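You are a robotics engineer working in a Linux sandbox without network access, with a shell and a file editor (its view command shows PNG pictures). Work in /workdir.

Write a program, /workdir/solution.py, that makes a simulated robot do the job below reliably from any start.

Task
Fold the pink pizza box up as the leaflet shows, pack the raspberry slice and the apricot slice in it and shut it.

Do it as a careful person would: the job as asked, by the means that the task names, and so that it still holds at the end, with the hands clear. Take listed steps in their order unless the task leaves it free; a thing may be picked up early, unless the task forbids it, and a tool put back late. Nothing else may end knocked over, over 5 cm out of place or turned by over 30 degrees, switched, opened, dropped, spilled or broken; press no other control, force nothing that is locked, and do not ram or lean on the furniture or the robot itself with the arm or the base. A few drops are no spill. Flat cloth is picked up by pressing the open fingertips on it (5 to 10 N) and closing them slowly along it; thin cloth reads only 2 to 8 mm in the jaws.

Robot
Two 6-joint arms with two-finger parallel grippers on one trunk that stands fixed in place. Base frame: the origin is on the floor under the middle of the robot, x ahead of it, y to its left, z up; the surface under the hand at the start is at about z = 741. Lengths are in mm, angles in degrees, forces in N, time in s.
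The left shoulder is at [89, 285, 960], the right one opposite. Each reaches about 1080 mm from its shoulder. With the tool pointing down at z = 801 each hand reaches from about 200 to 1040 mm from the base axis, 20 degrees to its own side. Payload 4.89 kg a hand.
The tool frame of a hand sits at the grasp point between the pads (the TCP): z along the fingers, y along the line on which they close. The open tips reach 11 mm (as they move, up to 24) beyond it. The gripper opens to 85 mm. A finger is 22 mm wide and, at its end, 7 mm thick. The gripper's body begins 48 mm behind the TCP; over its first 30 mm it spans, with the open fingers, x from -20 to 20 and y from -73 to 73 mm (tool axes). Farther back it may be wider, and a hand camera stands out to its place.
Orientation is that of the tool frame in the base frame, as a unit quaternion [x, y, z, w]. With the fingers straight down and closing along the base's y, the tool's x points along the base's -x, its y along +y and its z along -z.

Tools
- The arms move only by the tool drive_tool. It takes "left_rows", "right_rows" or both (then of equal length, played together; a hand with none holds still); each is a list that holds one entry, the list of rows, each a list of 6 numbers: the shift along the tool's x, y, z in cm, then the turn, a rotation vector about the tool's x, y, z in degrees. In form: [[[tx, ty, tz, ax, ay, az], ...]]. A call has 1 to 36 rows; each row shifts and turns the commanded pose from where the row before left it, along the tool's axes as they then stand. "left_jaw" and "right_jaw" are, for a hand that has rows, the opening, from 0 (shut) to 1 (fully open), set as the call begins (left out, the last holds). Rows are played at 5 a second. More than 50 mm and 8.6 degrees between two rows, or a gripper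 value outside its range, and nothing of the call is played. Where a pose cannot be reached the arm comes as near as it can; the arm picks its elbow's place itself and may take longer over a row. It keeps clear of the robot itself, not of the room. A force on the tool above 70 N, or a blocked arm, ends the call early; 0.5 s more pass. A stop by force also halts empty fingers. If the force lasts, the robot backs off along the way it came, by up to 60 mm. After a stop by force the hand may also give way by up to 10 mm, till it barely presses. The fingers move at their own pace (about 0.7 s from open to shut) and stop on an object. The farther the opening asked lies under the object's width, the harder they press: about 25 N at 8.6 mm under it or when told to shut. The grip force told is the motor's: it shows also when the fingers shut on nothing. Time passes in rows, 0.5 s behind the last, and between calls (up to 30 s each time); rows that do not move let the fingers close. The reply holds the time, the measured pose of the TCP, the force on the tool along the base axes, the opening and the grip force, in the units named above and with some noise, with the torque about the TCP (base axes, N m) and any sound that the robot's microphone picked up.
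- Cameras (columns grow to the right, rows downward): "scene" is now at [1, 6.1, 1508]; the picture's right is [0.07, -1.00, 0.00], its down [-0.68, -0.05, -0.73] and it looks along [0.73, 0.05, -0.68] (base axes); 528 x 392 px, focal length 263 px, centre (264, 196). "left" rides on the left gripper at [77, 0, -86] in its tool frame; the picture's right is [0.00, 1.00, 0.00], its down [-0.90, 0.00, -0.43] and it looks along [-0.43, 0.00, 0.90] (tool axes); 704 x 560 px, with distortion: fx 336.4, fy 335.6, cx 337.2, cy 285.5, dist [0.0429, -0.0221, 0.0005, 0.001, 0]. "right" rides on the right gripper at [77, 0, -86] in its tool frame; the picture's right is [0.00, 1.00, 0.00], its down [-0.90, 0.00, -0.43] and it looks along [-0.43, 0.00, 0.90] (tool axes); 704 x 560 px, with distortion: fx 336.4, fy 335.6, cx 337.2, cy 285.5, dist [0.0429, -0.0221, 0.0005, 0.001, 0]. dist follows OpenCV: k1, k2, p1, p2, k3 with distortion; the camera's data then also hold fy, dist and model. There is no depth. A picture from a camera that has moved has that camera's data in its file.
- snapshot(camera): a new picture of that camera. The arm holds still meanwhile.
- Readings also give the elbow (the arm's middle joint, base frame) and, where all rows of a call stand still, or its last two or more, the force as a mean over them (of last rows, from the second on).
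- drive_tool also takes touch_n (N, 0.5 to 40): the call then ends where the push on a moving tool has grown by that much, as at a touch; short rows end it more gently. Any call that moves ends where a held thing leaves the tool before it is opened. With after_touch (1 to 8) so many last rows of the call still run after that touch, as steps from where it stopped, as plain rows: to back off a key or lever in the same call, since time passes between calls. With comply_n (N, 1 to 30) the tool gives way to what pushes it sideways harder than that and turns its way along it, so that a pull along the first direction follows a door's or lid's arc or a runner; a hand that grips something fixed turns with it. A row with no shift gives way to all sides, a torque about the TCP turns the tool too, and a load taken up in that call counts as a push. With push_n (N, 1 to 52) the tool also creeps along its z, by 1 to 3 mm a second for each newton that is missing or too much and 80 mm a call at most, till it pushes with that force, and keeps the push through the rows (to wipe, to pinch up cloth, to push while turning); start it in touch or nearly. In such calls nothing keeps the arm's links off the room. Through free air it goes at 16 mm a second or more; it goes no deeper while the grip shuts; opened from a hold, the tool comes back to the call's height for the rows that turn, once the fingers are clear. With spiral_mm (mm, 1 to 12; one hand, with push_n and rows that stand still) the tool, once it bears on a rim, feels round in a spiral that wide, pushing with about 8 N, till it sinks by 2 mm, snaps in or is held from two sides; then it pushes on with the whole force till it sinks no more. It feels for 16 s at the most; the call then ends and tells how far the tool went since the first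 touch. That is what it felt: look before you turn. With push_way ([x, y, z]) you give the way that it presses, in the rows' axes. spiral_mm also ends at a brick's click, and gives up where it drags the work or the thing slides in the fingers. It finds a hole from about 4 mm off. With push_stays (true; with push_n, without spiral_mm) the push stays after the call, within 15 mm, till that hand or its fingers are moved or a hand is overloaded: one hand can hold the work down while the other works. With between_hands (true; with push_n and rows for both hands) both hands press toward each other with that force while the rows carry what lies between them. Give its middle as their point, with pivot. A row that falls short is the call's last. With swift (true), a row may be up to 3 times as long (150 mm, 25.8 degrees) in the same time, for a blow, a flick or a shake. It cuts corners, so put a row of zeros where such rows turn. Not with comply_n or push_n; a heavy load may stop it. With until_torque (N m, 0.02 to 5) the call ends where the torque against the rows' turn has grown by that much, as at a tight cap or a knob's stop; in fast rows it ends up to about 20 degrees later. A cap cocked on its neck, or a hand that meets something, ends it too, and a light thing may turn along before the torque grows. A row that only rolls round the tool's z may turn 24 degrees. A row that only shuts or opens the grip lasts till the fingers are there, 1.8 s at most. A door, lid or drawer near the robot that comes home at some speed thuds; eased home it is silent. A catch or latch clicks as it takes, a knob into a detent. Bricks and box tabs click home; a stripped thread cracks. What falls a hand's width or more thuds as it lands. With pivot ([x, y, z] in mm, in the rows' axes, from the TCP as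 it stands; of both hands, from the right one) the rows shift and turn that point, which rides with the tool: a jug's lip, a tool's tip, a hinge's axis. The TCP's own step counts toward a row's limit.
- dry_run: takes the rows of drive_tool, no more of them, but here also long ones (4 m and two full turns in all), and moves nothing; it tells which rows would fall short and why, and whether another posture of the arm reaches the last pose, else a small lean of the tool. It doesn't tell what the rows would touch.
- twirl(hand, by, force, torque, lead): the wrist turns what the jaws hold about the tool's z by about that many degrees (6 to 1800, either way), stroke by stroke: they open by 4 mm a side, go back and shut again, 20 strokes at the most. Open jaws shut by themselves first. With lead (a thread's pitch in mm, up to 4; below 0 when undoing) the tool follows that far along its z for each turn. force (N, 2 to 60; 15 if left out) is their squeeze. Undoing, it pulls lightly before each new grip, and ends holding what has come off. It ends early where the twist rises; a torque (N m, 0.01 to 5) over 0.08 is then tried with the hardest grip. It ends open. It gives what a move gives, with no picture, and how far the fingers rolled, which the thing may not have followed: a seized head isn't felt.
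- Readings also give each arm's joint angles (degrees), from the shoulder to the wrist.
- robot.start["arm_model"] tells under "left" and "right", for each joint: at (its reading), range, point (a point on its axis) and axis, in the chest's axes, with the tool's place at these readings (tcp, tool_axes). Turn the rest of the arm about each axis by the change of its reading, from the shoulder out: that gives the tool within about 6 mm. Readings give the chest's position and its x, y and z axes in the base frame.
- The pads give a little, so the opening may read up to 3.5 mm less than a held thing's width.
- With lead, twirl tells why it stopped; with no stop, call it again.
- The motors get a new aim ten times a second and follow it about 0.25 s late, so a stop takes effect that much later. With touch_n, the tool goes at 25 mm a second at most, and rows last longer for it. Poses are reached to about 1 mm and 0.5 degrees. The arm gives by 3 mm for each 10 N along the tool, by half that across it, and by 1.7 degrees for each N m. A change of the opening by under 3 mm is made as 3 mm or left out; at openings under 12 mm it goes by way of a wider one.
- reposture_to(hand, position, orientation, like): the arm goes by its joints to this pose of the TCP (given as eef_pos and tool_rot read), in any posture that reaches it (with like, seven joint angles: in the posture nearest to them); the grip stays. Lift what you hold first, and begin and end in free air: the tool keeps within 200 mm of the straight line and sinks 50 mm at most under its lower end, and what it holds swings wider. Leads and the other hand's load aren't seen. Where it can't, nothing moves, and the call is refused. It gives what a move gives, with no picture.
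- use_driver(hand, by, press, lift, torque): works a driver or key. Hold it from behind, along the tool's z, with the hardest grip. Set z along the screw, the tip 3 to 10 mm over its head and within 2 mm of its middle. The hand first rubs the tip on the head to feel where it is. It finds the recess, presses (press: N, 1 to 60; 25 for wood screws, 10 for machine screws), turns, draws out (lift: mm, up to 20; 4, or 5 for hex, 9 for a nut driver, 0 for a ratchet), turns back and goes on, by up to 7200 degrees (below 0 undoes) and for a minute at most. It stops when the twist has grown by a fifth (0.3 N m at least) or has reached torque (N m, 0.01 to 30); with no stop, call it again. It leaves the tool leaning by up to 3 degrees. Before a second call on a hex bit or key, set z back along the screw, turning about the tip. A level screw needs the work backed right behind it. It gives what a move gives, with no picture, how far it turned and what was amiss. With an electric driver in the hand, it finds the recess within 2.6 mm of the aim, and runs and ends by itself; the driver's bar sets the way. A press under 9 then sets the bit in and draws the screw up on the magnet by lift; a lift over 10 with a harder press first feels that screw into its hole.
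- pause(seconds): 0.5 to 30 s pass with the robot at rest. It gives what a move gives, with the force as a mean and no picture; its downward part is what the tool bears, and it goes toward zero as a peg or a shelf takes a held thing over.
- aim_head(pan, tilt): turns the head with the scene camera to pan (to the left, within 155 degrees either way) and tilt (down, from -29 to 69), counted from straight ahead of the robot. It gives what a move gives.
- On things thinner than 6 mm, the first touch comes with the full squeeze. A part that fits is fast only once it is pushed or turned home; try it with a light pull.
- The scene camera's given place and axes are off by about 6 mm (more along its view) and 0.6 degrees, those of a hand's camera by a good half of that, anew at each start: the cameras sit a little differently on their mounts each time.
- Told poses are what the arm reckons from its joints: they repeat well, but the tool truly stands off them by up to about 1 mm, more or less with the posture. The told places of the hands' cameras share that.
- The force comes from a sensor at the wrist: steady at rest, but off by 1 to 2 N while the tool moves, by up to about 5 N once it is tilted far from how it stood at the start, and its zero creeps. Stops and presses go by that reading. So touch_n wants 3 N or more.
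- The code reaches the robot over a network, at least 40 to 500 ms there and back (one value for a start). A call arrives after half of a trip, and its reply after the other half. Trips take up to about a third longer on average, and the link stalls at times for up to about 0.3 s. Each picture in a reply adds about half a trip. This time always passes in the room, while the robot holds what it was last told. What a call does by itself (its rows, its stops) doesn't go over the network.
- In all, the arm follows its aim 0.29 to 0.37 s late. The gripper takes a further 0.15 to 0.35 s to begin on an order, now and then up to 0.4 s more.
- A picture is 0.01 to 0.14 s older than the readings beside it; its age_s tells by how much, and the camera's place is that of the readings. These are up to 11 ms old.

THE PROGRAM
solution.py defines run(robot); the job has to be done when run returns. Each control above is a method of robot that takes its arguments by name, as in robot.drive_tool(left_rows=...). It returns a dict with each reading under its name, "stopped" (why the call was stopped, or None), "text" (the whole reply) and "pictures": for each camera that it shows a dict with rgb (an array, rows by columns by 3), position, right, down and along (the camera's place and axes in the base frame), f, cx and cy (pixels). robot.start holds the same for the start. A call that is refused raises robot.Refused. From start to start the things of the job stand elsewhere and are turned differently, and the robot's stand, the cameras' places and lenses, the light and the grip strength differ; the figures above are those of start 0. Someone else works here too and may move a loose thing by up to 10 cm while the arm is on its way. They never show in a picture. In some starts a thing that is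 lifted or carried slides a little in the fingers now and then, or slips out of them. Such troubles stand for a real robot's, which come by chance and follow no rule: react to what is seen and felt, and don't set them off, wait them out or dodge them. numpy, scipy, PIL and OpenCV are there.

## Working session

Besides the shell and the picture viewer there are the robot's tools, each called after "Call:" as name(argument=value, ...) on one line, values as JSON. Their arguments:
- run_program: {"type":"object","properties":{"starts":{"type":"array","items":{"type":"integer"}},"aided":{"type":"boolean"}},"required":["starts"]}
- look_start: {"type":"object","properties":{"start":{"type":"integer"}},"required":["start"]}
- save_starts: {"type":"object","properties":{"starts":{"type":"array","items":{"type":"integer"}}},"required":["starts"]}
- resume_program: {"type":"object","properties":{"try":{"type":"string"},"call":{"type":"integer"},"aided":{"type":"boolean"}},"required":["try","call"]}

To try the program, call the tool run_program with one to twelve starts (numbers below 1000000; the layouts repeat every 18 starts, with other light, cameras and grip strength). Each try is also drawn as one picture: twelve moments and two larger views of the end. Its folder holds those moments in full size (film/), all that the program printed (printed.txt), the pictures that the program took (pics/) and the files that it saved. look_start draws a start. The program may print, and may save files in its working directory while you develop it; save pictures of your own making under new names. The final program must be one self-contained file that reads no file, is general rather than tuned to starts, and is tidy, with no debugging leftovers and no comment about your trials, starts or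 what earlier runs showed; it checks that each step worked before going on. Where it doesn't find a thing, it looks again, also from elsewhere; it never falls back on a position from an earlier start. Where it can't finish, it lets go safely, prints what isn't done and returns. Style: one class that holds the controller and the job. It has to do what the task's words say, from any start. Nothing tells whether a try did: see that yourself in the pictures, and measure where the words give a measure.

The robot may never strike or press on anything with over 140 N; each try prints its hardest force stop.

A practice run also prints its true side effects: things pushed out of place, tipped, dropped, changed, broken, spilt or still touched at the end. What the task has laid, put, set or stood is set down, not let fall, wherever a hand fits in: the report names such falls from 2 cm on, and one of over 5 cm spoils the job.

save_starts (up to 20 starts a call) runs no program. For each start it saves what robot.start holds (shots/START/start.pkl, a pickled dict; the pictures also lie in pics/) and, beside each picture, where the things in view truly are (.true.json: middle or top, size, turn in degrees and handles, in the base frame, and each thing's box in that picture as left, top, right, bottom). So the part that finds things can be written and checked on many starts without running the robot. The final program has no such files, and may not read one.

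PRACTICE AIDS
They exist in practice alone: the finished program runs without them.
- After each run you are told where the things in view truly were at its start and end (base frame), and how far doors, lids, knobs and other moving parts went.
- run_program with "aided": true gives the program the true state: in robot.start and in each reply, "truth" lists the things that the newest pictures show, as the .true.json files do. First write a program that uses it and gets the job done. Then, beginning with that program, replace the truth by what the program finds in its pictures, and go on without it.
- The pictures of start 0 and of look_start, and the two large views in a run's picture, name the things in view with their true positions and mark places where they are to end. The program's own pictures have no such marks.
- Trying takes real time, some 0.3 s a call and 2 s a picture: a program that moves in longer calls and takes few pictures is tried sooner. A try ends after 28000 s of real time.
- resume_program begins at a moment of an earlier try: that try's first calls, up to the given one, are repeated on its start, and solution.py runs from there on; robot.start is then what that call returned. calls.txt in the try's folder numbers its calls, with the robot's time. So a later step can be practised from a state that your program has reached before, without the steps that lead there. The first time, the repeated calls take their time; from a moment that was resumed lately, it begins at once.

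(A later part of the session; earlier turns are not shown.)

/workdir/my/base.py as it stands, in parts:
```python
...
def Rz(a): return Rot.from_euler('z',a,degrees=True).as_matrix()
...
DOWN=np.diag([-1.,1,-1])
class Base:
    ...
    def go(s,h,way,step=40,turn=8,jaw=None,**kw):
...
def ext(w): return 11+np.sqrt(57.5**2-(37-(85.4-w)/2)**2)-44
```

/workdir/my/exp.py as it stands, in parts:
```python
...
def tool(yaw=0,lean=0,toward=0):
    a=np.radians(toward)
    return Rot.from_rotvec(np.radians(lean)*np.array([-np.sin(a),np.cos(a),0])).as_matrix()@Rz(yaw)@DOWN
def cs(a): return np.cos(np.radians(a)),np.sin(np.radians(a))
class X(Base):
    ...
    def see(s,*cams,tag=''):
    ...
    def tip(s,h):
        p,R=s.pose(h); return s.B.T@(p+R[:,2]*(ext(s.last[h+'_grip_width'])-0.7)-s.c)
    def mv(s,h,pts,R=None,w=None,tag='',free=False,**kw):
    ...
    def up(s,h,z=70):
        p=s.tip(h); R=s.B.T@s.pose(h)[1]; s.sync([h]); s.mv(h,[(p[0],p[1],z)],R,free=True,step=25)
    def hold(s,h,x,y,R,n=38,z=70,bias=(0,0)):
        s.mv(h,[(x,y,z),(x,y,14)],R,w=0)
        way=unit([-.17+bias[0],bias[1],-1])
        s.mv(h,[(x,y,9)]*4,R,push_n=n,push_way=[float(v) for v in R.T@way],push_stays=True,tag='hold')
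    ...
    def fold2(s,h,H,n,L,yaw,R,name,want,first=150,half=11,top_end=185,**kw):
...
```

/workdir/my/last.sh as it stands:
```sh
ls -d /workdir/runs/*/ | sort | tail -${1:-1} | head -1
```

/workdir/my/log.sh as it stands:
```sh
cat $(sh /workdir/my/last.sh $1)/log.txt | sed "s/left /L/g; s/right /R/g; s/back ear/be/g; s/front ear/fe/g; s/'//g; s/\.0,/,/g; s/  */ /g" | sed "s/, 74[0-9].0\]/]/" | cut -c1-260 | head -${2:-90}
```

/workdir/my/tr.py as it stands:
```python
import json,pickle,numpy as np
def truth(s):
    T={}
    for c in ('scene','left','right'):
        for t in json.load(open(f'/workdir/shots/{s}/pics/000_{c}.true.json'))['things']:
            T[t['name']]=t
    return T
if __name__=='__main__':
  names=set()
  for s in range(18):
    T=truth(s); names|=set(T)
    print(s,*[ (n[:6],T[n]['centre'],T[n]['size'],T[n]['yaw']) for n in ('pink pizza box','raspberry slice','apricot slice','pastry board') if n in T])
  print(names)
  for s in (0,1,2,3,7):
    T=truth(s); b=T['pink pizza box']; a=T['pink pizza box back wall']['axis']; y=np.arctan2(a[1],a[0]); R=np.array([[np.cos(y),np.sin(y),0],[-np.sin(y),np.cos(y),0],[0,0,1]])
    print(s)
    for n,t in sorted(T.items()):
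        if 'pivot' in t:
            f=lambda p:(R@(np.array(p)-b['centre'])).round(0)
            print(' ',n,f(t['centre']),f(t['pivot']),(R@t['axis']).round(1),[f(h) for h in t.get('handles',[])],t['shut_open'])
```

```bash
cd /workdir && grep -n " 53[2-9]\." runs/028_start1/calls.txt; cat my/base.py my/exp.py > solution.py && cat >> solution.py <<'E'
def run(robot):
    s=X(robot); s.z=742.8; s.see('scene','left','right'); h='left'
    def rock(lean,y=70.6,z=30): return (0,y-42.5*cs(lean)[0],z+42.5*cs(lean)[1]),tool(0,lean,90)
    F=tool(90,3,-90)
    s.mv(h,[rock(25)]*3,w=85,step=8,turn=3,tag='lid'); s.see('left','right')
    for way in ([(-95,58),(-80,58),(-70,53)],[(-63,49),(-54,47)]):
        way=[(0,y-11,z) for y,z in way]
        s.mv('right',way+way[-1:]*3,F,step=4,tag='flap'); s.see('left','right')
    s.mv(h,[rock(19)]*4,step=4,turn=2,tag='lid'); s.see('left','right')
    s.mv('right',[(0,-72,47)]*3,F,step=8,tag='back'); s.see('left','right')
    s.mv(h,[rock(14)]*4,step=4,turn=2,tag='lid'); s.see('left','right')
    s.mv('right',[(0,-100,60)],F,step=8); s.see('left','right')
    s.mv(h,[rock(7)]*4,step=4,turn=2,tag='lid'); s.see('left','right')
    s.mv(h,[rock(7,z=26)]*4,step=4,turn=2,tag='lid'); s.see('left','right')
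    s.mv(h,[rock(7,y=75,z=36),rock(7,y=85,z=60),rock(7,y=150,z=160)],step=10,tag='off'); s.see('scene','left','right')
    robot.pause(seconds=20); s.see('scene','left','right')
E
```

```text
278:278 532.0 s drive_tool
279:279 534.5 s drive_tool
280:280 534.9 s snapshot
281:281 535.6 s snapshot
282:282 536.2 s snapshot
283:283 539.5 s drive_tool
284:284 539.9 s snapshot
```

Call:
resume_program(try="028_start1", call=279, aided=true)

```text
start 1: the program ran to its end; ended at 599 s after 39 calls; force stops 0; side effects: none; picture: runs/029_start1/film.png
truly, at the start (base frame, mm): pink pizza box middle [782.0, 185.0, 744.0], turned 5.0 degrees; raspberry slice middle [850.0, -71.0, 763.0], turned 172.0 degrees; pink pizza box inside top [782.0, 187.0, 746.0], turned 5.0 degrees; apricot slice middle [812.0, -152.0, 763.0], turned 9.0 degrees; pink pizza box left back ear middle [674.0, 264.0, 744.0], turned to 0.0 degrees (shut 90.0, open 0.0); pink pizza box left side middle [681.0, 177.0, 744.0], turned to 0.0 degrees (shut 90.0, open 0.0); pastry board middle [807.0, -107.0, 749.0], turned -84.0 degrees; pink pizza box left lid wing middle [676.0, 352.0, 744.0], turned to 0.0 degrees (shut 90.0, open 0.0); pink pizza box left front ear middle [689.0, 87.0, 744.0], turned to -0.0 degrees (shut 90.0, open 0.0); pink pizza box back wall middle [774.0, 274.0, 744.0], turned to -0.0 degrees (shut 90.0, open 0.0); pink pizza box lid middle [767.0, 357.0, 744.0], turned to 0.0 degrees (shut 90.0, open 0.0); pink pizza box front wall middle [790.0, 97.0, 744.0], turned to -0.0 degrees (shut 90.0, open 0.0)
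truly, at the end (base frame, mm): pink pizza box middle [716.0, 149.0, 744.0], turned 4.0 degrees; raspberry slice middle [850.0, -71.0, 763.0], turned 172.0 degrees; pink pizza box inside top [716.0, 151.0, 746.0], turned 4.0 degrees; apricot slice middle [812.0, -152.0, 763.0], turned 9.0 degrees; pink pizza box wall top middle [721.0, 83.0, 784.0], turned to 85.1 degrees (shut 90.0, open 0.0); pink pizza box front wall middle [721.0, 80.0, 764.0], turned to 89.2 degrees (shut 90.0, open 0.0); pink pizza box inner wall middle [721.0, 87.0, 765.0], turned to 93.8 degrees (shut 90.0, open 0.0); pink pizza box lid flap middle [721.0, 92.0, 762.0], turned to 83.4 degrees (shut 90.0, open 0.0); pink pizza box left front ear middle [664.0, 79.0, 764.0], turned to 89.5 degrees (shut 90.0, open 0.0); pink pizza box lid middle [716.0, 156.0, 780.0], turned to 96.0 degrees (shut 90.0, open 0.0); pink pizza box left side middle [635.0, 143.0, 764.0], turned to 89.7 degrees (shut 90.0, open 0.0); pink pizza box left lid wing middle [639.0, 149.0, 766.0], turned to 87.2 degrees (shut 90.0, open 0.0); pink pizza box right side middle [798.0, 155.0, 764.0], turned to 89.7 degrees (shut 90.0, open 0.0); pink pizza box right lid wing middle [793.0, 160.0, 766.0], turned to 88.3 degrees (shut 90.0, open 0.0); pink pizza box back wall middle [711.0, 219.0, 764.0], turned to 87.0 degrees (shut 90.0, open 0.0); pink pizza box left back ear middle [653.0, 211.0, 764.0], turned to 89.3 degrees (shut 90.0, open 0.0)
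truly, parts that move: pink pizza box left back ear turns from 90 (shut) to 0 (open) degrees: 0 at the start, 0 to 90.1 on the way, 89.3 at the end; pink pizza box left side turns from 90 (shut) to 0 (open) degrees: 0 at the start, 0 to 89.7 on the way, 89.7 at the end; pink pizza box left lid wing turns from 90 (shut) to 0 (open) degrees: 0 at the start, 0 to 89.8 on the way, 87.2 at the end; pink pizza box left front ear turns from 90 (shut) to 0 (open) degrees: -0 at the start, -0 to 89.5 on the way, 89.5 at the end; pink pizza box back wall turns from 90 (shut) to 0 (open) degrees: -0 at the start, -0.1 to 90.7 on the way, 87 at the end; pink pizza box lid turns from 90 (shut) to 0 (open) degrees: 0 at the start, -1.2 to 96 on the way, 96 at the end; pink pizza box front wall turns from 90 (shut) to 0 (open) degrees: -0 at the start, -0 to 89.2 on the way, 89.2 at the end; pink pizza box lid flap turns from 90 (shut) to 0 (open) degrees: 89.5 at the start, 47.2 to 97.9 on the way, 83.4 at the end
```

```bash
cd /workdir && sh my/log.sh 1 70 | sed 's/front wall: [0-9.]*, //; s/inner wall: [0-9.]*, //; s/[LR]side: 89.5,//g; s/wall top: 85.1//' | tail -n +2
```

```text
 T [[709, 167], 4, 0] {back wall: 90.6, Lbe: 90, Llid wing: 87.6,  lid: 70.5, lid flap: 47.2, Rbe: 90, Rlid wing: 89,  }
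lid 538.7 Ltip [ 0.3 32.5 47.5] err [ 0.3 0.5 -0.4] F [0.5 0.4 1.5] w 84.8 0.5
 T [[711, 164], 4, 0] {back wall: 90.6, Lbe: 90, Llid wing: 87.6,  lid: 71.3, lid flap: 47.2, Rlid wing: 89,  }
flap 543.5 Rtip [ 0.6 -81.3 52.4] err [ 0.4 -0.3 -0.6] F [-0.1 -2. 0.5] w 0.0 16.8
 T [[711, 165], 4, 0] {back wall: 84.3, Lbe: 89, Llid wing: 87.6,  lid: 76.7, lid flap: 62.3, Rlid wing: 89,  }
flap 547.8 Rtip [ 0.6 -66.4 45.5] err [ 0.5 -1.4 -1.5] F [-0. -3.3 0.5] w 0.0 17.1
 T [[711, 166], 4, 0] {back wall: 84.2, Lbe: 89, Llid wing: 87.5,  lid: 76.3, lid flap: 93.9, Rlid wing: 88.9,  }
lid 551.4 Ltip [-0.3 32.5 45.1] err [-0.3 1.9 0.7] F [0.5 1.7 2.6] w 86.5 1.7
 T [[712, 166], 4, 0] {back wall: 86.2, Lbe: 89.2, Llid wing: 87.5,  lid: 80.9, lid flap: 97.9, Rlid wing: 88.9,  }
back 554.4 Rtip [ 0.1 -71.8 47. ] err [0. 0.2 0. ] F [0. 0.6 0.5] w 0.0 19.0
 T [[712, 164], 4, 0] {back wall: 85.3, Lbe: 89.1, Llid wing: 87.5,  lid: 82.2, lid flap: 89.1, Rlid wing: 88.9,  }
lid 558.0 Ltip [ 0.3 30.3 41.6] err [0.3 0.8 0.7] F [-1.5 1.6 3.4] w 86.5 0.7
 T [[714, 163], 4, 0] {back wall: 85.9, Lbe: 89.2, Lfe: 89.5, Llid wing: 87.1,  lid: 86.3, lid flap: 89.4, Rlid wing: 88.5,  }
 T [[714, 160], 4, 0] {back wall: 86, Lbe: 89.2, Lfe: 89.5, Llid wing: 87.1,  lid: 87.4, lid flap: 89.1, Rlid wing: 88.4,  }
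lid 565.1 Ltip [-0.6 29.2 35.5] err [-0.6 0.7 0.2] F [-0.9 -0.3 1.7] w 85.2 0.8
 T [[715, 153], 4, 0] {back wall: 86.8, Lbe: 89.2, Lfe: 89.5, Llid wing: 87.1,  lid: 94.6, lid flap: 84.8, Rlid wing: 88.3,  }
lid 568.6 Ltip [ 0.1 29. 32. ] err [0.1 0.6 0.6] F [-1.6 0.4 2.4] w 85.5 1.5
 T [[716, 149], 4, 0] {back wall: 87.1, Lbe: 89.5, Lfe: 89.5, Llid wing: 87.2, Lside: 89.7, lid: 95.8, lid flap: 83.6, Rlid wing: 88.3, Rside: 89.7, }
off 574.3 Ltip [ -0.2 107.9 164. ] err [-0.2 -0. -1.1] F [ 0. -1.1 -0.5] w 84.8 0.1
 T [[716, 149], 4, 0] {back wall: 87, Lbe: 89.3, Lfe: 89.5, Llid wing: 87.2, Lside: 89.7, lid: 96, lid flap: 83.4, Rlid wing: 88.3, Rside: 89.7, }
 T [[716, 149], 4, 0] {back wall: 87, Lbe: 89.3, Lfe: 89.5, Llid wing: 87.2, Lside: 89.7, lid: 96, lid flap: 83.4, Rlid wing: 88.3, Rside: 89.7, }
```

```bash
cd /workdir
python3 -c "
import sys; sys.path.insert(0,'my')
from tr import *
for s in range(18):
    T=truth(s); b=T['pink pizza box']; y=np.radians(b['yaw']); R=np.array([[np.cos(y),np.sin(y)],[-np.sin(y),np.cos(y)]])
    f=lambda n:(tuple((R@(np.array(T[n]['centre'][:2])-b['centre'][:2])).round().astype(int).tolist()),int((T[n]['yaw']-b['yaw']+90)%180-90),T[n]['tilt']) if n in T else None
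    print(s,b['centre'],b['yaw'],'board',f('pastry board'),'rasp',f('raspberry slice'),'apr',f('apricot slice'),'leaf',f('box leaflet'),[n for n in T if not n.startswith(('pink','rasp','apri','pastry','box leaf'))])
"
```

```text
0 [827.0, 199.0, 742.0] 23.0 board ((-100, -268), 74, 0) rasp ((-136, -167), -55, 0) apr ((-112, -311), -13, 0) leaf None []
1 [782.0, 185.0, 744.0] 5.0 board ((-1, -293), -89, 0) rasp ((45, -261), -13, 0) apr ((1, -338), 4, 0) leaf None []
2 [826.0, 133.0, 751.0] -17.0 board ((104, -250), -64, 0) rasp ((142, -160), -28, 0) apr ((123, -290), 29, 0) leaf None []
3 [831.0, 308.0, 738.0] 37.0 board ((-76, -292), -82, 0) rasp ((-165, -232), -3, 0) apr ((-70, -337), 11, 0) leaf None []
4 [806.0, 16.0, 748.0] -1.0 board ((-28, -286), 71, 0) rasp ((-100, -198), -17, 11) apr ((-43, -328), -16, 0) leaf None []
5 [801.0, 145.0, 740.0] 7.0 board None rasp ((20, -190), -84, 0) apr ((2, -330), 3, 0) leaf None []
6 [821.0, 61.0, 737.0] -3.0 board ((0, -285), -90, 0) rasp ((-33, -186), -44, 0) apr ((0, -330), 3, 0) leaf None []
7 [823.0, 117.0, 742.0] -6.0 board ((-2, -285), -90, 0) rasp ((24, -182), 67, 9) apr ((-3, -330), 3, 0) leaf None []
8 [793.0, 204.0, 732.0] 16.0 board None rasp ((-146, -222), 30, 0) apr ((-84, -321), -10, 0) leaf None []
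9 [798.0, 27.0, 748.0] 22.0 board ((-73, -289), 60, 0) rasp ((-82, -201), 53, 0) apr ((-96, -328), -27, 0) leaf None []
10 [793.0, 178.0, 743.0] -5.0 board ((59, -280), -89, 0) rasp ((-43, -225), -59, 12) apr ((60, -325), 4, 0) leaf None []
11 [849.0, 92.0, 746.0] 21.0 board None rasp ((-148, -187), 4, 0) apr ((-98, -304), -12, 0) leaf None []
12 [803.0, 207.0, 748.0] 11.0 board None rasp ((12, -193), -47, 0) apr ((1, -330), 3, 0) leaf None []
13 [796.0, 208.0, 734.0] 8.0 board ((66, -310), 79, 0) rasp ((8, -208), -10, 0) apr ((58, -355), -8, 0) leaf None []
14 [808.0, 7.0, 747.0] -7.0 board ((-15, -291), 84, 0) rasp ((-74, -218), 29, 0) apr ((-19, -335), -3, 0) leaf None []
15 [821.0, 192.0, 733.0] -6.0 board None rasp ((-40, -191), -59, 0) apr ((4, -330), 3, 0) leaf None []
16 [755.0, 424.0, 743.0] 6.0 board ((1, -286), -90, 0) rasp ((54, -202), -70, 0) apr ((2, -330), 3, 0) leaf None []
17 [751.0, 263.0, 739.0] 20.0 board ((-39, -285), 85, 0) rasp ((-61, -394), -13, 22) apr ((-43, -330), -2, 0) leaf None []
```

```bash
cd /workdir && cat my/base.py my/exp.py > solution.py && cat >> solution.py <<'E'
def run(robot):
    s=X(robot)
    HR=tool(90,30,-90); HL=tool(-90,30,90); D=tool(); J=tool(-90)
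    s.mv('left',[(-100,150,120)],D)
    s.mv('right',[(0,-60,120)],HR,w=0)
    s.hold('right',0,-35,HR); s.z+=s.tip('right')[2]-7.7; s.see(); print('table',s.z)
    s.fold2('left',(-81.5,25),(-1,0),39.5,-90,D,'left side',50,first=172)
    s.up('left',120); s.up('right',140)
    s.see('scene','right'); h='right'
    t=s.T['apricot slice']; c=np.array(t['centre']); yaw=(t['yaw']+90)%180-90; R=Rz(yaw)@DOWN
    if np.hypot(c[0]-60,c[1]+420)>915: return
    z=s.z+12+3+ext(34)-0.7
    s.go(h,[((c[0],c[1],z+100),R)],jaw=.7); s.see('right'); t=s.T['apricot slice']; c=np.array(t['centre']); yaw=(t['yaw']+90)%180-90; R=Rz(yaw)@DOWN; print(t)
    P=lambda dz:((c[0],c[1],z+dz),R)
    s.go(h,[P(40),P(0)],step=15)
    for w in (36,35,34,33,32,31,30,29):
        s.go(h,[P(0)]*3,jaw=42/85); s.go(h,[P(0)]*4,jaw=w/85); L=s.last; f0=L['right_force'][2]
        print('ask',w,'w',L['right_grip_width'],'F',L['right_gripper_force'])
        s.go(h,[P(10)]*5); L=s.last; s.see('right'); print('  lifted',s.T['apricot slice']['centre'],L['right_force'][2]-f0,L['right_grip_width'],L['right_gripper_force'])
        s.go(h,[P(0)]*2)
        if L['right_gripper_force']>5.5: break
    s.go(h,[P(0)]*3+[P(80)],jaw=.7)
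E
```

```text
(no output)
```

Call:
run_program(starts=[2,4,6,8,9,19], aided=true)

```text
start 2: the program ran to its end; ended at 105 s after 68 calls; force stops 0; side effects: bake gold broken; picture: runs/030_start2/film.png
truly, at the start (base frame, mm): pink pizza box middle [826.0, 133.0, 751.0], turned -17.0 degrees; raspberry slice middle [915.0, -62.0, 770.0], turned 135.0 degrees; pink pizza box inside top [826.0, 135.0, 752.0], turned -17.0 degrees; apricot slice middle [859.0, -180.0, 770.0], turned 12.0 degrees; pink pizza box left back ear middle [754.0, 246.0, 751.0], turned to 0.0 degrees (shut 90.0, open 0.0); pink pizza box left side middle [729.0, 162.0, 751.0], turned to 0.0 degrees (shut 90.0, open 0.0); pink pizza box left lid wing middle [788.0, 327.0, 751.0], turned to 0.0 degrees (shut 90.0, open 0.0); pink pizza box left front ear middle [703.0, 76.0, 751.0], turned to -0.0 degrees (shut 90.0, open 0.0); pink pizza box back wall middle [851.0, 218.0, 751.0], turned to -0.0 degrees (shut 90.0, open 0.0); pink pizza box lid middle [875.0, 298.0, 751.0], turned to 0.0 degrees (shut 90.0, open 0.0); pink pizza box front wall middle [800.0, 48.0, 751.0], turned to -0.0 degrees (shut 90.0, open 0.0); pink pizza box wall top middle [794.0, 26.0, 751.0], turned to 0.0 degrees (shut 90.0, open 0.0); pastry board middle [852.0, -136.0, 755.0], turned -81.0 degrees; pink pizza box inner wall middle [787.0, 4.0, 751.0], turned to 0.0 degrees (shut 90.0, open 0.0); pink pizza box lid flap middle [897.0, 374.0, 751.0], turned to 0.0 degrees (shut 90.0, open 0.0); pink pizza box right back ear middle [947.0, 189.0, 751.0], turned to 0.0 degrees (shut 90.0, open 0.0)
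truly, at the end (base frame, mm): pink pizza box middle [825.0, 134.0, 751.0], turned -17.0 degrees; raspberry slice middle [915.0, -62.0, 770.0], turned 135.0 degrees; pink pizza box inside top [826.0, 135.0, 752.0], turned -17.0 degrees; apricot slice middle [859.0, -180.0, 770.0], turned 12.0 degrees; pastry board middle [852.0, -136.0, 755.0], turned -81.0 degrees; pink pizza box left side middle [745.0, 158.0, 770.0], turned to 84.2 degrees (shut 90.0, open 0.0); pink pizza box left back ear middle [757.0, 242.0, 769.0], turned to -36.7 degrees (shut 90.0, open 0.0); pink pizza box left front ear middle [707.0, 81.0, 769.0], turned to -36.7 degrees (shut 90.0, open 0.0); pink pizza box back wall middle [851.0, 219.0, 751.0], turned to -0.0 degrees (shut 90.0, open 0.0); pink pizza box left lid wing middle [789.0, 328.0, 751.0], turned to 0.0 degrees (shut 90.0, open 0.0); pink pizza box front wall middle [799.0, 49.0, 751.0], turned to 0.0 degrees (shut 90.0, open 0.0); pink pizza box wall top middle [793.0, 27.0, 751.0], turned to -0.0 degrees (shut 90.0, open 0.0); pink pizza box lid middle [876.0, 298.0, 751.0], turned to 0.0 degrees (shut 90.0, open 0.0); pink pizza box inner wall middle [786.0, 5.0, 751.0], turned to -0.0 degrees (shut 90.0, open 0.0); pink pizza box right front ear middle [896.0, 18.0, 751.0], turned to 0.0 degrees (shut 90.0, open 0.0); pink pizza box right side middle [922.0, 104.0, 751.0], turned to 0.0 degrees (shut 90.0, open 0.0)
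truly, parts that move: pink pizza box left back ear turns from 90 (shut) to 0 (open) degrees: 0 at the start, -75.9 to 0 on the way, -36.7 at the end; pink pizza box left side turns from 90 (shut) to 0 (open) degrees: 0 at the start, 0 to 159.9 on the way, 84.2 at the end; pink pizza box left lid wing turns from 90 (shut) to 0 (open) degrees: 0 at the start, 0 to 0 on the way, 0 at the end; pink pizza box left front ear turns from 90 (shut) to 0 (open) degrees: -0 at the start, -76 to -0 on the way, -36.7 at the end; pink pizza box back wall turns from 90 (shut) to 0 (open) degrees: -0 at the start, -0 to -0 on the way, -0 at the end; pink pizza box lid turns from 90 (shut) to 0 (open) degrees: 0 at the start, 0 to 0 on the way, 0 at the end; pink pizza box front wall turns from 90 (shut) to 0 (open) degrees: -0 at the start, -0 to -0 on the way, 0 at the end; pink pizza box wall top turns from 90 (shut) to 0 (open) degrees: 0 at the start, 0 to 0 on the way, -0 at the end

start 4: the program ran to its end; ended at 139 s after 76 calls; force stops 0; side effects: none; picture: runs/030_start4/film.png
truly, at the start (base frame, mm): pink pizza box middle [806.0, 16.0, 748.0], turned -1.0 degrees; raspberry slice middle [703.0, -180.0, 765.0], turned -18.0 degrees; pink pizza box inside top [806.0, 17.0, 749.0], turned -1.0 degrees; apricot slice middle [757.0, -311.0, 767.0], turned -17.0 degrees; pink pizza box left back ear middle [708.0, 106.0, 748.0], turned to 0.0 degrees (shut 90.0, open 0.0); pink pizza box left lid wing middle [719.0, 193.0, 748.0], turned to 0.0 degrees (shut 90.0, open 0.0); pink pizza box left side middle [705.0, 18.0, 748.0], turned to 0.0 degrees (shut 90.0, open 0.0); pastry board middle [773.0, -269.0, 752.0], turned -110.0 degrees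; pink pizza box lid middle [811.0, 188.0, 748.0], turned to 0.0 degrees (shut 90.0, open 0.0); pink pizza box back wall middle [809.0, 104.0, 748.0], turned to -0.0 degrees (shut 90.0, open 0.0); pink pizza box left front ear middle [703.0, -72.0, 748.0], turned to -0.0 degrees (shut 90.0, open 0.0); pink pizza box lid flap middle [813.0, 267.0, 748.0], turned to 0.0 degrees (shut 90.0, open 0.0); pink pizza box inner wall middle [803.0, -118.0, 748.0], turned to 0.0 degrees (shut 90.0, open 0.0); pink pizza box wall top middle [804.0, -96.0, 748.0], turned to 0.0 degrees (shut 90.0, open 0.0)
truly, at the end (base frame, mm): pink pizza box middle [807.0, 16.0, 748.0], turned -2.0 degrees; raspberry slice middle [703.0, -180.0, 765.0], turned -18.0 degrees; pink pizza box inside top [807.0, 17.0, 749.0], turned -2.0 degrees; apricot slice middle [757.0, -311.0, 767.0], turned -17.0 degrees; pastry board middle [773.0, -269.0, 752.0], turned -110.0 degrees; pink pizza box left side middle [724.0, 19.0, 767.0], turned to 85.8 degrees (shut 90.0, open 0.0); pink pizza box left back ear middle [714.0, 103.0, 766.0], turned to -37.6 degrees (shut 90.0, open 0.0); pink pizza box left front ear middle [706.0, -65.0, 766.0], turned to -37.6 degrees (shut 90.0, open 0.0); pink pizza box back wall middle [811.0, 104.0, 748.0], turned to -0.0 degrees (shut 90.0, open 0.0); pink pizza box left lid wing middle [723.0, 194.0, 748.0], turned to 0.0 degrees (shut 90.0, open 0.0); pink pizza box front wall middle [804.0, -73.0, 748.0], turned to 0.0 degrees (shut 90.0, open 0.0); pink pizza box wall top middle [803.0, -96.0, 748.0], turned to -0.0 degrees (shut 90.0, open 0.0); pink pizza box inner wall middle [802.0, -118.0, 748.0], turned to -0.0 degrees (shut 90.0, open 0.0); pink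 pizza box lid middle [814.0, 188.0, 748.0], turned to 0.0 degrees (shut 90.0, open 0.0); pink pizza box right side middle [908.0, 12.0, 748.0], turned to 0.0 degrees (shut 90.0, open 0.0); pink pizza box right back ear middle [911.0, 100.0, 748.0], turned to 0.0 degrees (shut 90.0, open 0.0)
truly, parts that move: pink pizza box left back ear turns from 90 (shut) to 0 (open) degrees: 0 at the start, -75.8 to 0 on the way, -37.6 at the end; pink pizza box left lid wing turns from 90 (shut) to 0 (open) degrees: 0 at the start, 0 to 0 on the way, 0 at the end; pink pizza box left side turns from 90 (shut) to 0 (open) degrees: 0 at the start, 0 to 159.9 on the way, 85.8 at the end; pink pizza box lid turns from 90 (shut) to 0 (open) degrees: 0 at the start, 0 to 0 on the way, 0 at the end; pink pizza box back wall turns from 90 (shut) to 0 (open) degrees: -0 at the start, -0 to -0 on the way, -0 at the end; pink pizza box left front ear turns from 90 (shut) to 0 (open) degrees: -0 at the start, -75.9 to -0 on the way, -37.6 at the end; pink pizza box lid flap turns from 90 (shut) to 0 (open) degrees: 0 at the start, 0 to 0 on the way, 0 at the end; pink pizza box inner wall turns from 90 (shut) to 0 (open) degrees: 0 at the start, 0 to 0 on the way, -0 at the end

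start 6: the program ran to its end; ended at 114 s after 75 calls; force stops 0; side effects: none; picture: runs/030_start6/film.png
truly, at the start (base frame, mm): pink pizza box middle [821.0, 61.0, 737.0], turned -3.0 degrees; raspberry slice middle [778.0, -123.0, 756.0], turned -47.0 degrees; pink pizza box inside top [821.0, 63.0, 738.0], turned -3.0 degrees; apricot slice middle [804.0, -269.0, 756.0], turned 0.0 degrees; pink pizza box left lid wing middle [738.0, 240.0, 737.0], turned to 0.0 degrees (shut 90.0, open 0.0); pink pizza box left back ear middle [725.0, 154.0, 737.0], turned to 0.0 degrees (shut 90.0, open 0.0); pink pizza box lid middle [830.0, 233.0, 737.0], turned to 0.0 degrees (shut 90.0, open 0.0); pink pizza box lid flap middle [834.0, 312.0, 737.0], turned to 0.0 degrees (shut 90.0, open 0.0); pink pizza box back wall middle [825.0, 150.0, 737.0], turned to -0.0 degrees (shut 90.0, open 0.0); pink pizza box left side middle [720.0, 66.0, 737.0], turned to 0.0 degrees (shut 90.0, open 0.0); pink pizza box right lid wing middle [921.0, 231.0, 737.0], turned to 0.0 degrees (shut 90.0, open 0.0); pastry board middle [806.0, -224.0, 741.0], turned -93.0 degrees; pink pizza box right back ear middle [926.0, 144.0, 737.0], turned to 0.0 degrees (shut 90.0, open 0.0); pink pizza box left front ear middle [715.0, -24.0, 737.0], turned to -0.0 degrees (shut 90.0, open 0.0); pink pizza box right side middle [922.0, 56.0, 737.0], turned to 0.0 degrees (shut 90.0, open 0.0); pink pizza box front wall middle [816.0, -28.0, 737.0], turned to -0.0 degrees (shut 90.0, open 0.0)
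truly, at the end (base frame, mm): pink pizza box middle [821.0, 61.0, 737.0], turned -3.0 degrees; raspberry slice middle [778.0, -123.0, 756.0], turned -47.0 degrees; pink pizza box inside top [821.0, 63.0, 738.0], turned -3.0 degrees; apricot slice middle [804.0, -269.0, 756.0], turned 0.0 degrees; pastry board middle [806.0, -224.0, 741.0], turned -93.0 degrees; pink pizza box left side middle [737.0, 66.0, 756.0], turned to 83.3 degrees (shut 90.0, open 0.0); pink pizza box left back ear middle [729.0, 150.0, 754.0], turned to -35.5 degrees (shut 90.0, open 0.0); pink pizza box left front ear middle [718.0, -18.0, 754.0], turned to -35.5 degrees (shut 90.0, open 0.0); pink pizza box back wall middle [825.0, 150.0, 737.0], turned to -0.0 degrees (shut 90.0, open 0.0); pink pizza box left lid wing middle [739.0, 241.0, 737.0], turned to 0.0 degrees (shut 90.0, open 0.0); pink pizza box front wall middle [816.0, -27.0, 737.0], turned to 0.0 degrees (shut 90.0, open 0.0); pink pizza box wall top middle [814.0, -50.0, 737.0], turned to -0.0 degrees (shut 90.0, open 0.0); pink pizza box inner wall middle [813.0, -73.0, 737.0], turned to -0.0 degrees (shut 90.0, open 0.0); pink pizza box lid middle [830.0, 233.0, 737.0], turned to 0.0 degrees (shut 90.0, open 0.0); pink pizza box right side middle [922.0, 56.0, 737.0], turned to 0.0 degrees (shut 90.0, open 0.0); pink pizza box right front ear middle [916.0, -34.0, 737.0], turned to 0.0 degrees (shut 90.0, open 0.0)
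truly, parts that move: pink pizza box left lid wing turns from 90 (shut) to 0 (open) degrees: 0 at the start, 0 to 0 on the way, 0 at the end; pink pizza box left back ear turns from 90 (shut) to 0 (open) degrees: 0 at the start, -74.4 to 0 on the way, -35.5 at the end; pink pizza box lid turns from 90 (shut) to 0 (open) degrees: 0 at the start, 0 to 0 on the way, 0 at the end; pink pizza box lid flap turns from 90 (shut) to 0 (open) degrees: 0 at the start, 0 to 0 on the way, 0 at the end; pink pizza box back wall turns from 90 (shut) to 0 (open) degrees: -0 at the start, -0 to -0 on the way, -0 at the end; pink pizza box left side turns from 90 (shut) to 0 (open) degrees: 0 at the start, 0 to 159.5 on the way, 83.3 at the end; pink pizza box right lid wing turns from 90 (shut) to 0 (open) degrees: 0 at the start, 0 to 0 on the way, 0 at the end; pink pizza box right back ear turns from 90 (shut) to 0 (open) degrees: 0 at the start, 0 to 0 on the way, 0 at the end

start 8: the program ran to its end; ended at 117 s after 74 calls; force stops 0; side effects: none; picture: runs/030_start8/film.png
truly, at the start (base frame, mm): pink pizza box middle [793.0, 204.0, 732.0], turned 16.0 degrees; raspberry slice middle [714.0, -50.0, 751.0], turned -134.0 degrees; pink pizza box inside top [792.0, 206.0, 733.0], turned 16.0 degrees; apricot slice middle [801.0, -128.0, 751.0], turned 6.0 degrees; pink pizza box left lid wing middle [658.0, 348.0, 732.0], turned to 0.0 degrees (shut 90.0, open 0.0); pink pizza box left back ear middle [672.0, 262.0, 732.0], turned to 0.0 degrees (shut 90.0, open 0.0); pink pizza box lid middle [747.0, 370.0, 732.0], turned to 0.0 degrees (shut 90.0, open 0.0); pink pizza box back wall middle [769.0, 290.0, 732.0], turned to -0.0 degrees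 (shut 90.0, open 0.0); pink pizza box left side middle [695.0, 177.0, 732.0], turned to 0.0 degrees (shut 90.0, open 0.0); pink pizza box lid flap middle [726.0, 446.0, 732.0], turned to 0.0 degrees (shut 90.0, open 0.0); pink pizza box right lid wing middle [834.0, 397.0, 732.0], turned to 0.0 degrees (shut 90.0, open 0.0); pink pizza box right back ear middle [866.0, 316.0, 732.0], turned to 0.0 degrees (shut 90.0, open 0.0); pink pizza box left front ear middle [720.0, 90.0, 732.0], turned to -0.0 degrees (shut 90.0, open 0.0); pink pizza box right side middle [890.0, 231.0, 732.0], turned to 0.0 degrees (shut 90.0, open 0.0); pink pizza box front wall middle [817.0, 119.0, 732.0], turned to -0.0 degrees (shut 90.0, open 0.0); pink pizza box wall top middle [823.0, 97.0, 732.0], turned to 0.0 degrees (shut 90.0, open 0.0)
truly, at the end (base frame, mm): pink pizza box middle [793.0, 204.0, 732.0], turned 15.0 degrees; raspberry slice middle [714.0, -50.0, 751.0], turned -134.0 degrees; pink pizza box inside top [793.0, 206.0, 734.0], turned 15.0 degrees; apricot slice middle [802.0, -128.0, 751.0], turned 6.0 degrees; pastry board middle [799.0, -83.0, 736.0], turned -87.0 degrees; pink pizza box left side middle [713.0, 183.0, 752.0], turned to 84.8 degrees (shut 90.0, open 0.0); pink pizza box left back ear middle [678.0, 261.0, 750.0], turned to -37.4 degrees (shut 90.0, open 0.0); pink pizza box left front ear middle [720.0, 97.0, 750.0], turned to -37.4 degrees (shut 90.0, open 0.0); pink pizza box back wall middle [771.0, 290.0, 732.0], turned to -0.0 degrees (shut 90.0, open 0.0); pink pizza box left lid wing middle [660.0, 350.0, 732.0], turned to 0.0 degrees (shut 90.0, open 0.0); pink pizza box front wall middle [816.0, 119.0, 732.0], turned to 0.0 degrees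 (shut 90.0, open 0.0); pink pizza box wall top middle [822.0, 97.0, 732.0], turned to -0.0 degrees (shut 90.0, open 0.0); pink pizza box lid middle [749.0, 371.0, 732.0], turned to 0.0 degrees (shut 90.0, open 0.0); pink pizza box inner wall middle [827.0, 75.0, 732.0], turned to -0.0 degrees (shut 90.0, open 0.0); pink pizza box right side middle [891.0, 230.0, 732.0], turned to 0.0 degrees (shut 90.0, open 0.0); pink pizza box right back ear middle [868.0, 315.0, 732.0], turned to 0.0 degrees (shut 90.0, open 0.0)
truly, parts that move: pink pizza box left lid wing turns from 90 (shut) to 0 (open) degrees: 0 at the start, 0 to 0 on the way, 0 at the end; pink pizza box left back ear turns from 90 (shut) to 0 (open) degrees: 0 at the start, -76.9 to 0 on the way, -37.4 at the end; pink pizza box lid turns from 90 (shut) to 0 (open) degrees: 0 at the start, 0 to 0 on the way, 0 at the end; pink pizza box back wall turns from 90 (shut) to 0 (open) degrees: -0 at the start, -0 to -0 on the way, -0 at the end; pink pizza box left side turns from 90 (shut) to 0 (open) degrees: 0 at the start, 0 to 160.2 on the way, 84.8 at the end; pink pizza box lid flap turns from 90 (shut) to 0 (open) degrees: 0 at the start, 0 to 0 on the way, 0 at the end; pink pizza box right lid wing turns from 90 (shut) to 0 (open) degrees: 0 at the start, 0 to 0 on the way, 0 at the end; pink pizza box right back ear turns from 90 (shut) to 0 (open) degrees: 0 at the start, 0 to 0 on the way, 0 at the end

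start 9: the program ran to its end; ended at 116 s after 68 calls; force stops 0; side effects: none; picture: runs/030_start9/film.png
truly, at the start (base frame, mm): pink pizza box middle [798.0, 27.0, 748.0], turned 22.0 degrees; raspberry slice middle [797.0, -190.0, 767.0], turned 75.0 degrees; pink pizza box inside top [798.0, 28.0, 749.0], turned 22.0 degrees; apricot slice middle [832.0, -313.0, 767.0], turned -5.0 degrees; pink pizza box left lid wing middle [648.0, 154.0, 748.0], turned to 0.0 degrees (shut 90.0, open 0.0); pink pizza box left back ear middle [672.0, 70.0, 748.0], turned to 0.0 degrees (shut 90.0, open 0.0); pastry board middle [838.0, -268.0, 752.0], turned -98.0 degrees; pink pizza box lid middle [734.0, 186.0, 748.0], turned to 0.0 degrees (shut 90.0, open 0.0); pink pizza box lid flap middle [704.0, 260.0, 748.0], turned to 0.0 degrees (shut 90.0, open 0.0); pink pizza box left side middle [705.0, -11.0, 748.0], turned to 0.0 degrees (shut 90.0, open 0.0); pink pizza box back wall middle [765.0, 109.0, 748.0], turned to -0.0 degrees (shut 90.0, open 0.0); pink pizza box right lid wing middle [818.0, 223.0, 748.0], turned to 0.0 degrees (shut 90.0, open 0.0); pink pizza box left front ear middle [739.0, -95.0, 748.0], turned to -0.0 degrees (shut 90.0, open 0.0); pink pizza box right back ear middle [859.0, 146.0, 748.0], turned to 0.0 degrees (shut 90.0, open 0.0); pink pizza box front wall middle [832.0, -56.0, 748.0], turned to -0.0 degrees (shut 90.0, open 0.0)
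truly, at the end (base frame, mm): pink pizza box middle [799.0, 26.0, 748.0], turned 22.0 degrees; raspberry slice middle [797.0, -190.0, 767.0], turned 75.0 degrees; pink pizza box inside top [798.0, 28.0, 749.0], turned 22.0 degrees; apricot slice middle [832.0, -313.0, 767.0], turned -5.0 degrees; pastry board middle [838.0, -268.0, 752.0], turned -98.0 degrees; pink pizza box left side middle [722.0, -4.0, 768.0], turned to 85.7 degrees (shut 90.0, open 0.0); pink pizza box left back ear middle [678.0, 68.0, 766.0], turned to -37.9 degrees (shut 90.0, open 0.0); pink pizza box left front ear middle [739.0, -89.0, 766.0], turned to -37.9 degrees (shut 90.0, open 0.0); pink pizza box back wall middle [766.0, 109.0, 748.0], turned to -0.0 degrees (shut 90.0, open 0.0); pink pizza box left lid wing middle [649.0, 155.0, 748.0], turned to 0.0 degrees (shut 90.0, open 0.0); pink pizza box front wall middle [832.0, -56.0, 748.0], turned to 0.0 degrees (shut 90.0, open 0.0); pink pizza box wall top middle [840.0, -78.0, 748.0], turned to -0.0 degrees (shut 90.0, open 0.0); pink pizza box lid middle [735.0, 186.0, 748.0], turned to 0.0 degrees (shut 90.0, open 0.0); pink pizza box inner wall middle [848.0, -99.0, 748.0], turned to -0.0 degrees (shut 90.0, open 0.0); pink pizza box right side middle [893.0, 64.0, 748.0], turned to 0.0 degrees (shut 90.0, open 0.0); pink pizza box right back ear middle [860.0, 145.0, 748.0], turned to 0.0 degrees (shut 90.0, open 0.0)
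truly, parts that move: pink pizza box left lid wing turns from 90 (shut) to 0 (open) degrees: 0 at the start, 0 to 0 on the way, 0 at the end; pink pizza box left back ear turns from 90 (shut) to 0 (open) degrees: 0 at the start, -76.6 to 0 on the way, -37.9 at the end; pink pizza box lid turns from 90 (shut) to 0 (open) degrees: 0 at the start, 0 to 0 on the way, 0 at the end; pink pizza box lid flap turns from 90 (shut) to 0 (open) degrees: 0 at the start, 0 to 0 on the way, 0 at the end; pink pizza box left side turns from 90 (shut) to 0 (open) degrees: 0 at the start, 0 to 160.1 on the way, 85.7 at the end; pink pizza box back wall turns from 90 (shut) to 0 (open) degrees: -0 at the start, -0 to -0 on the way, -0 at the end; pink pizza box right lid wing turns from 90 (shut) to 0 (open) degrees: 0 at the start, 0 to 0 on the way, 0 at the end; pink pizza box left front ear turns from 90 (shut) to 0 (open) degrees: -0 at the start, -76.7 to -0 on the way, -37.9 at the end

start 19: the program ran to its end; ended at 123 s after 68 calls; force stops 0; side effects: none; picture: runs/030_start19/film.png
truly, at the start (base frame, mm): pink pizza box middle [782.0, 186.0, 737.0], turned 5.0 degrees; raspberry slice middle [850.0, -71.0, 756.0], turned 172.0 degrees; pink pizza box inside top [782.0, 187.0, 739.0], turned 5.0 degrees; apricot slice middle [812.0, -152.0, 756.0], turned 9.0 degrees; pink pizza box left back ear middle [674.0, 265.0, 737.0], turned to 0.0 degrees (shut 90.0, open 0.0); pink pizza box left lid wing middle [676.0, 352.0, 737.0], turned to 0.0 degrees (shut 90.0, open 0.0); pink pizza box back wall middle [774.0, 274.0, 737.0], turned to -0.0 degrees (shut 90.0, open 0.0); pink pizza box lid middle [767.0, 357.0, 737.0], turned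 to 0.0 degrees (shut 90.0, open 0.0); pink pizza box left side middle [681.0, 177.0, 737.0], turned to 0.0 degrees (shut 90.0, open 0.0); pink pizza box lid flap middle [761.0, 436.0, 737.0], turned to 0.0 degrees (shut 90.0, open 0.0); pink pizza box right lid wing middle [858.0, 368.0, 737.0], turned to 0.0 degrees (shut 90.0, open 0.0); pink pizza box right back ear middle [875.0, 282.0, 737.0], turned to 0.0 degrees (shut 90.0, open 0.0); pastry board middle [807.0, -107.0, 742.0], turned -84.0 degrees; pink pizza box left front ear middle [689.0, 87.0, 737.0], turned to -0.0 degrees (shut 90.0, open 0.0); pink pizza box right side middle [883.0, 194.0, 737.0], turned to 0.0 degrees (shut 90.0, open 0.0); pink pizza box front wall middle [790.0, 97.0, 737.0], turned to -0.0 degrees (shut 90.0, open 0.0)
truly, at the end (base frame, mm): pink pizza box middle [781.0, 186.0, 737.0], turned 5.0 degrees; raspberry slice middle [850.0, -71.0, 756.0], turned 172.0 degrees; pink pizza box inside top [781.0, 187.0, 739.0], turned 5.0 degrees; apricot slice middle [811.0, -152.0, 756.0], turned 9.0 degrees; pastry board middle [807.0, -107.0, 742.0], turned -84.0 degrees; pink pizza box left side middle [699.0, 179.0, 757.0], turned to 86.4 degrees (shut 90.0, open 0.0); pink pizza box left back ear middle [678.0, 261.0, 756.0], turned to -38.4 degrees (shut 90.0, open 0.0); pink pizza box left front ear middle [691.0, 93.0, 756.0], turned to -38.3 degrees (shut 90.0, open 0.0); pink pizza box back wall middle [774.0, 274.0, 737.0], turned to -0.0 degrees (shut 90.0, open 0.0); pink pizza box left lid wing middle [676.0, 352.0, 737.0], turned to 0.0 degrees (shut 90.0, open 0.0); pink pizza box front wall middle [789.0, 97.0, 737.0], turned to 0.0 degrees (shut 90.0, open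 0.0); pink pizza box wall top middle [790.0, 74.0, 737.0], turned to -0.0 degrees (shut 90.0, open 0.0); pink pizza box lid middle [767.0, 357.0, 737.0], turned to 0.0 degrees (shut 90.0, open 0.0); pink pizza box inner wall middle [792.0, 52.0, 737.0], turned to -0.0 degrees (shut 90.0, open 0.0); pink pizza box right side middle [882.0, 194.0, 737.0], turned to 0.0 degrees (shut 90.0, open 0.0); pink pizza box right back ear middle [875.0, 281.0, 737.0], turned to 0.0 degrees (shut 90.0, open 0.0)
truly, parts that move: pink pizza box left back ear turns from 90 (shut) to 0 (open) degrees: 0 at the start, -76.8 to 0 on the way, -38.4 at the end; pink pizza box left lid wing turns from 90 (shut) to 0 (open) degrees: 0 at the start, 0 to 0 on the way, 0 at the end; pink pizza box back wall turns from 90 (shut) to 0 (open) degrees: -0 at the start, -0 to -0 on the way, -0 at the end; pink pizza box lid turns from 90 (shut) to 0 (open) degrees: 0 at the start, 0 to 0 on the way, 0 at the end; pink pizza box left side turns from 90 (shut) to 0 (open) degrees: 0 at the start, 0 to 160.2 on the way, 86.4 at the end; pink pizza box lid flap turns from 90 (shut) to 0 (open) degrees: 0 at the start, 0 to 0 on the way, 0 at the end; pink pizza box right lid wing turns from 90 (shut) to 0 (open) degrees: 0 at the start, 0 to 0 on the way, 0 at the end; pink pizza box right back ear turns from 90 (shut) to 0 (open) degrees: 0 at the start, 0 to 0 on the way, 0 at the end
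```

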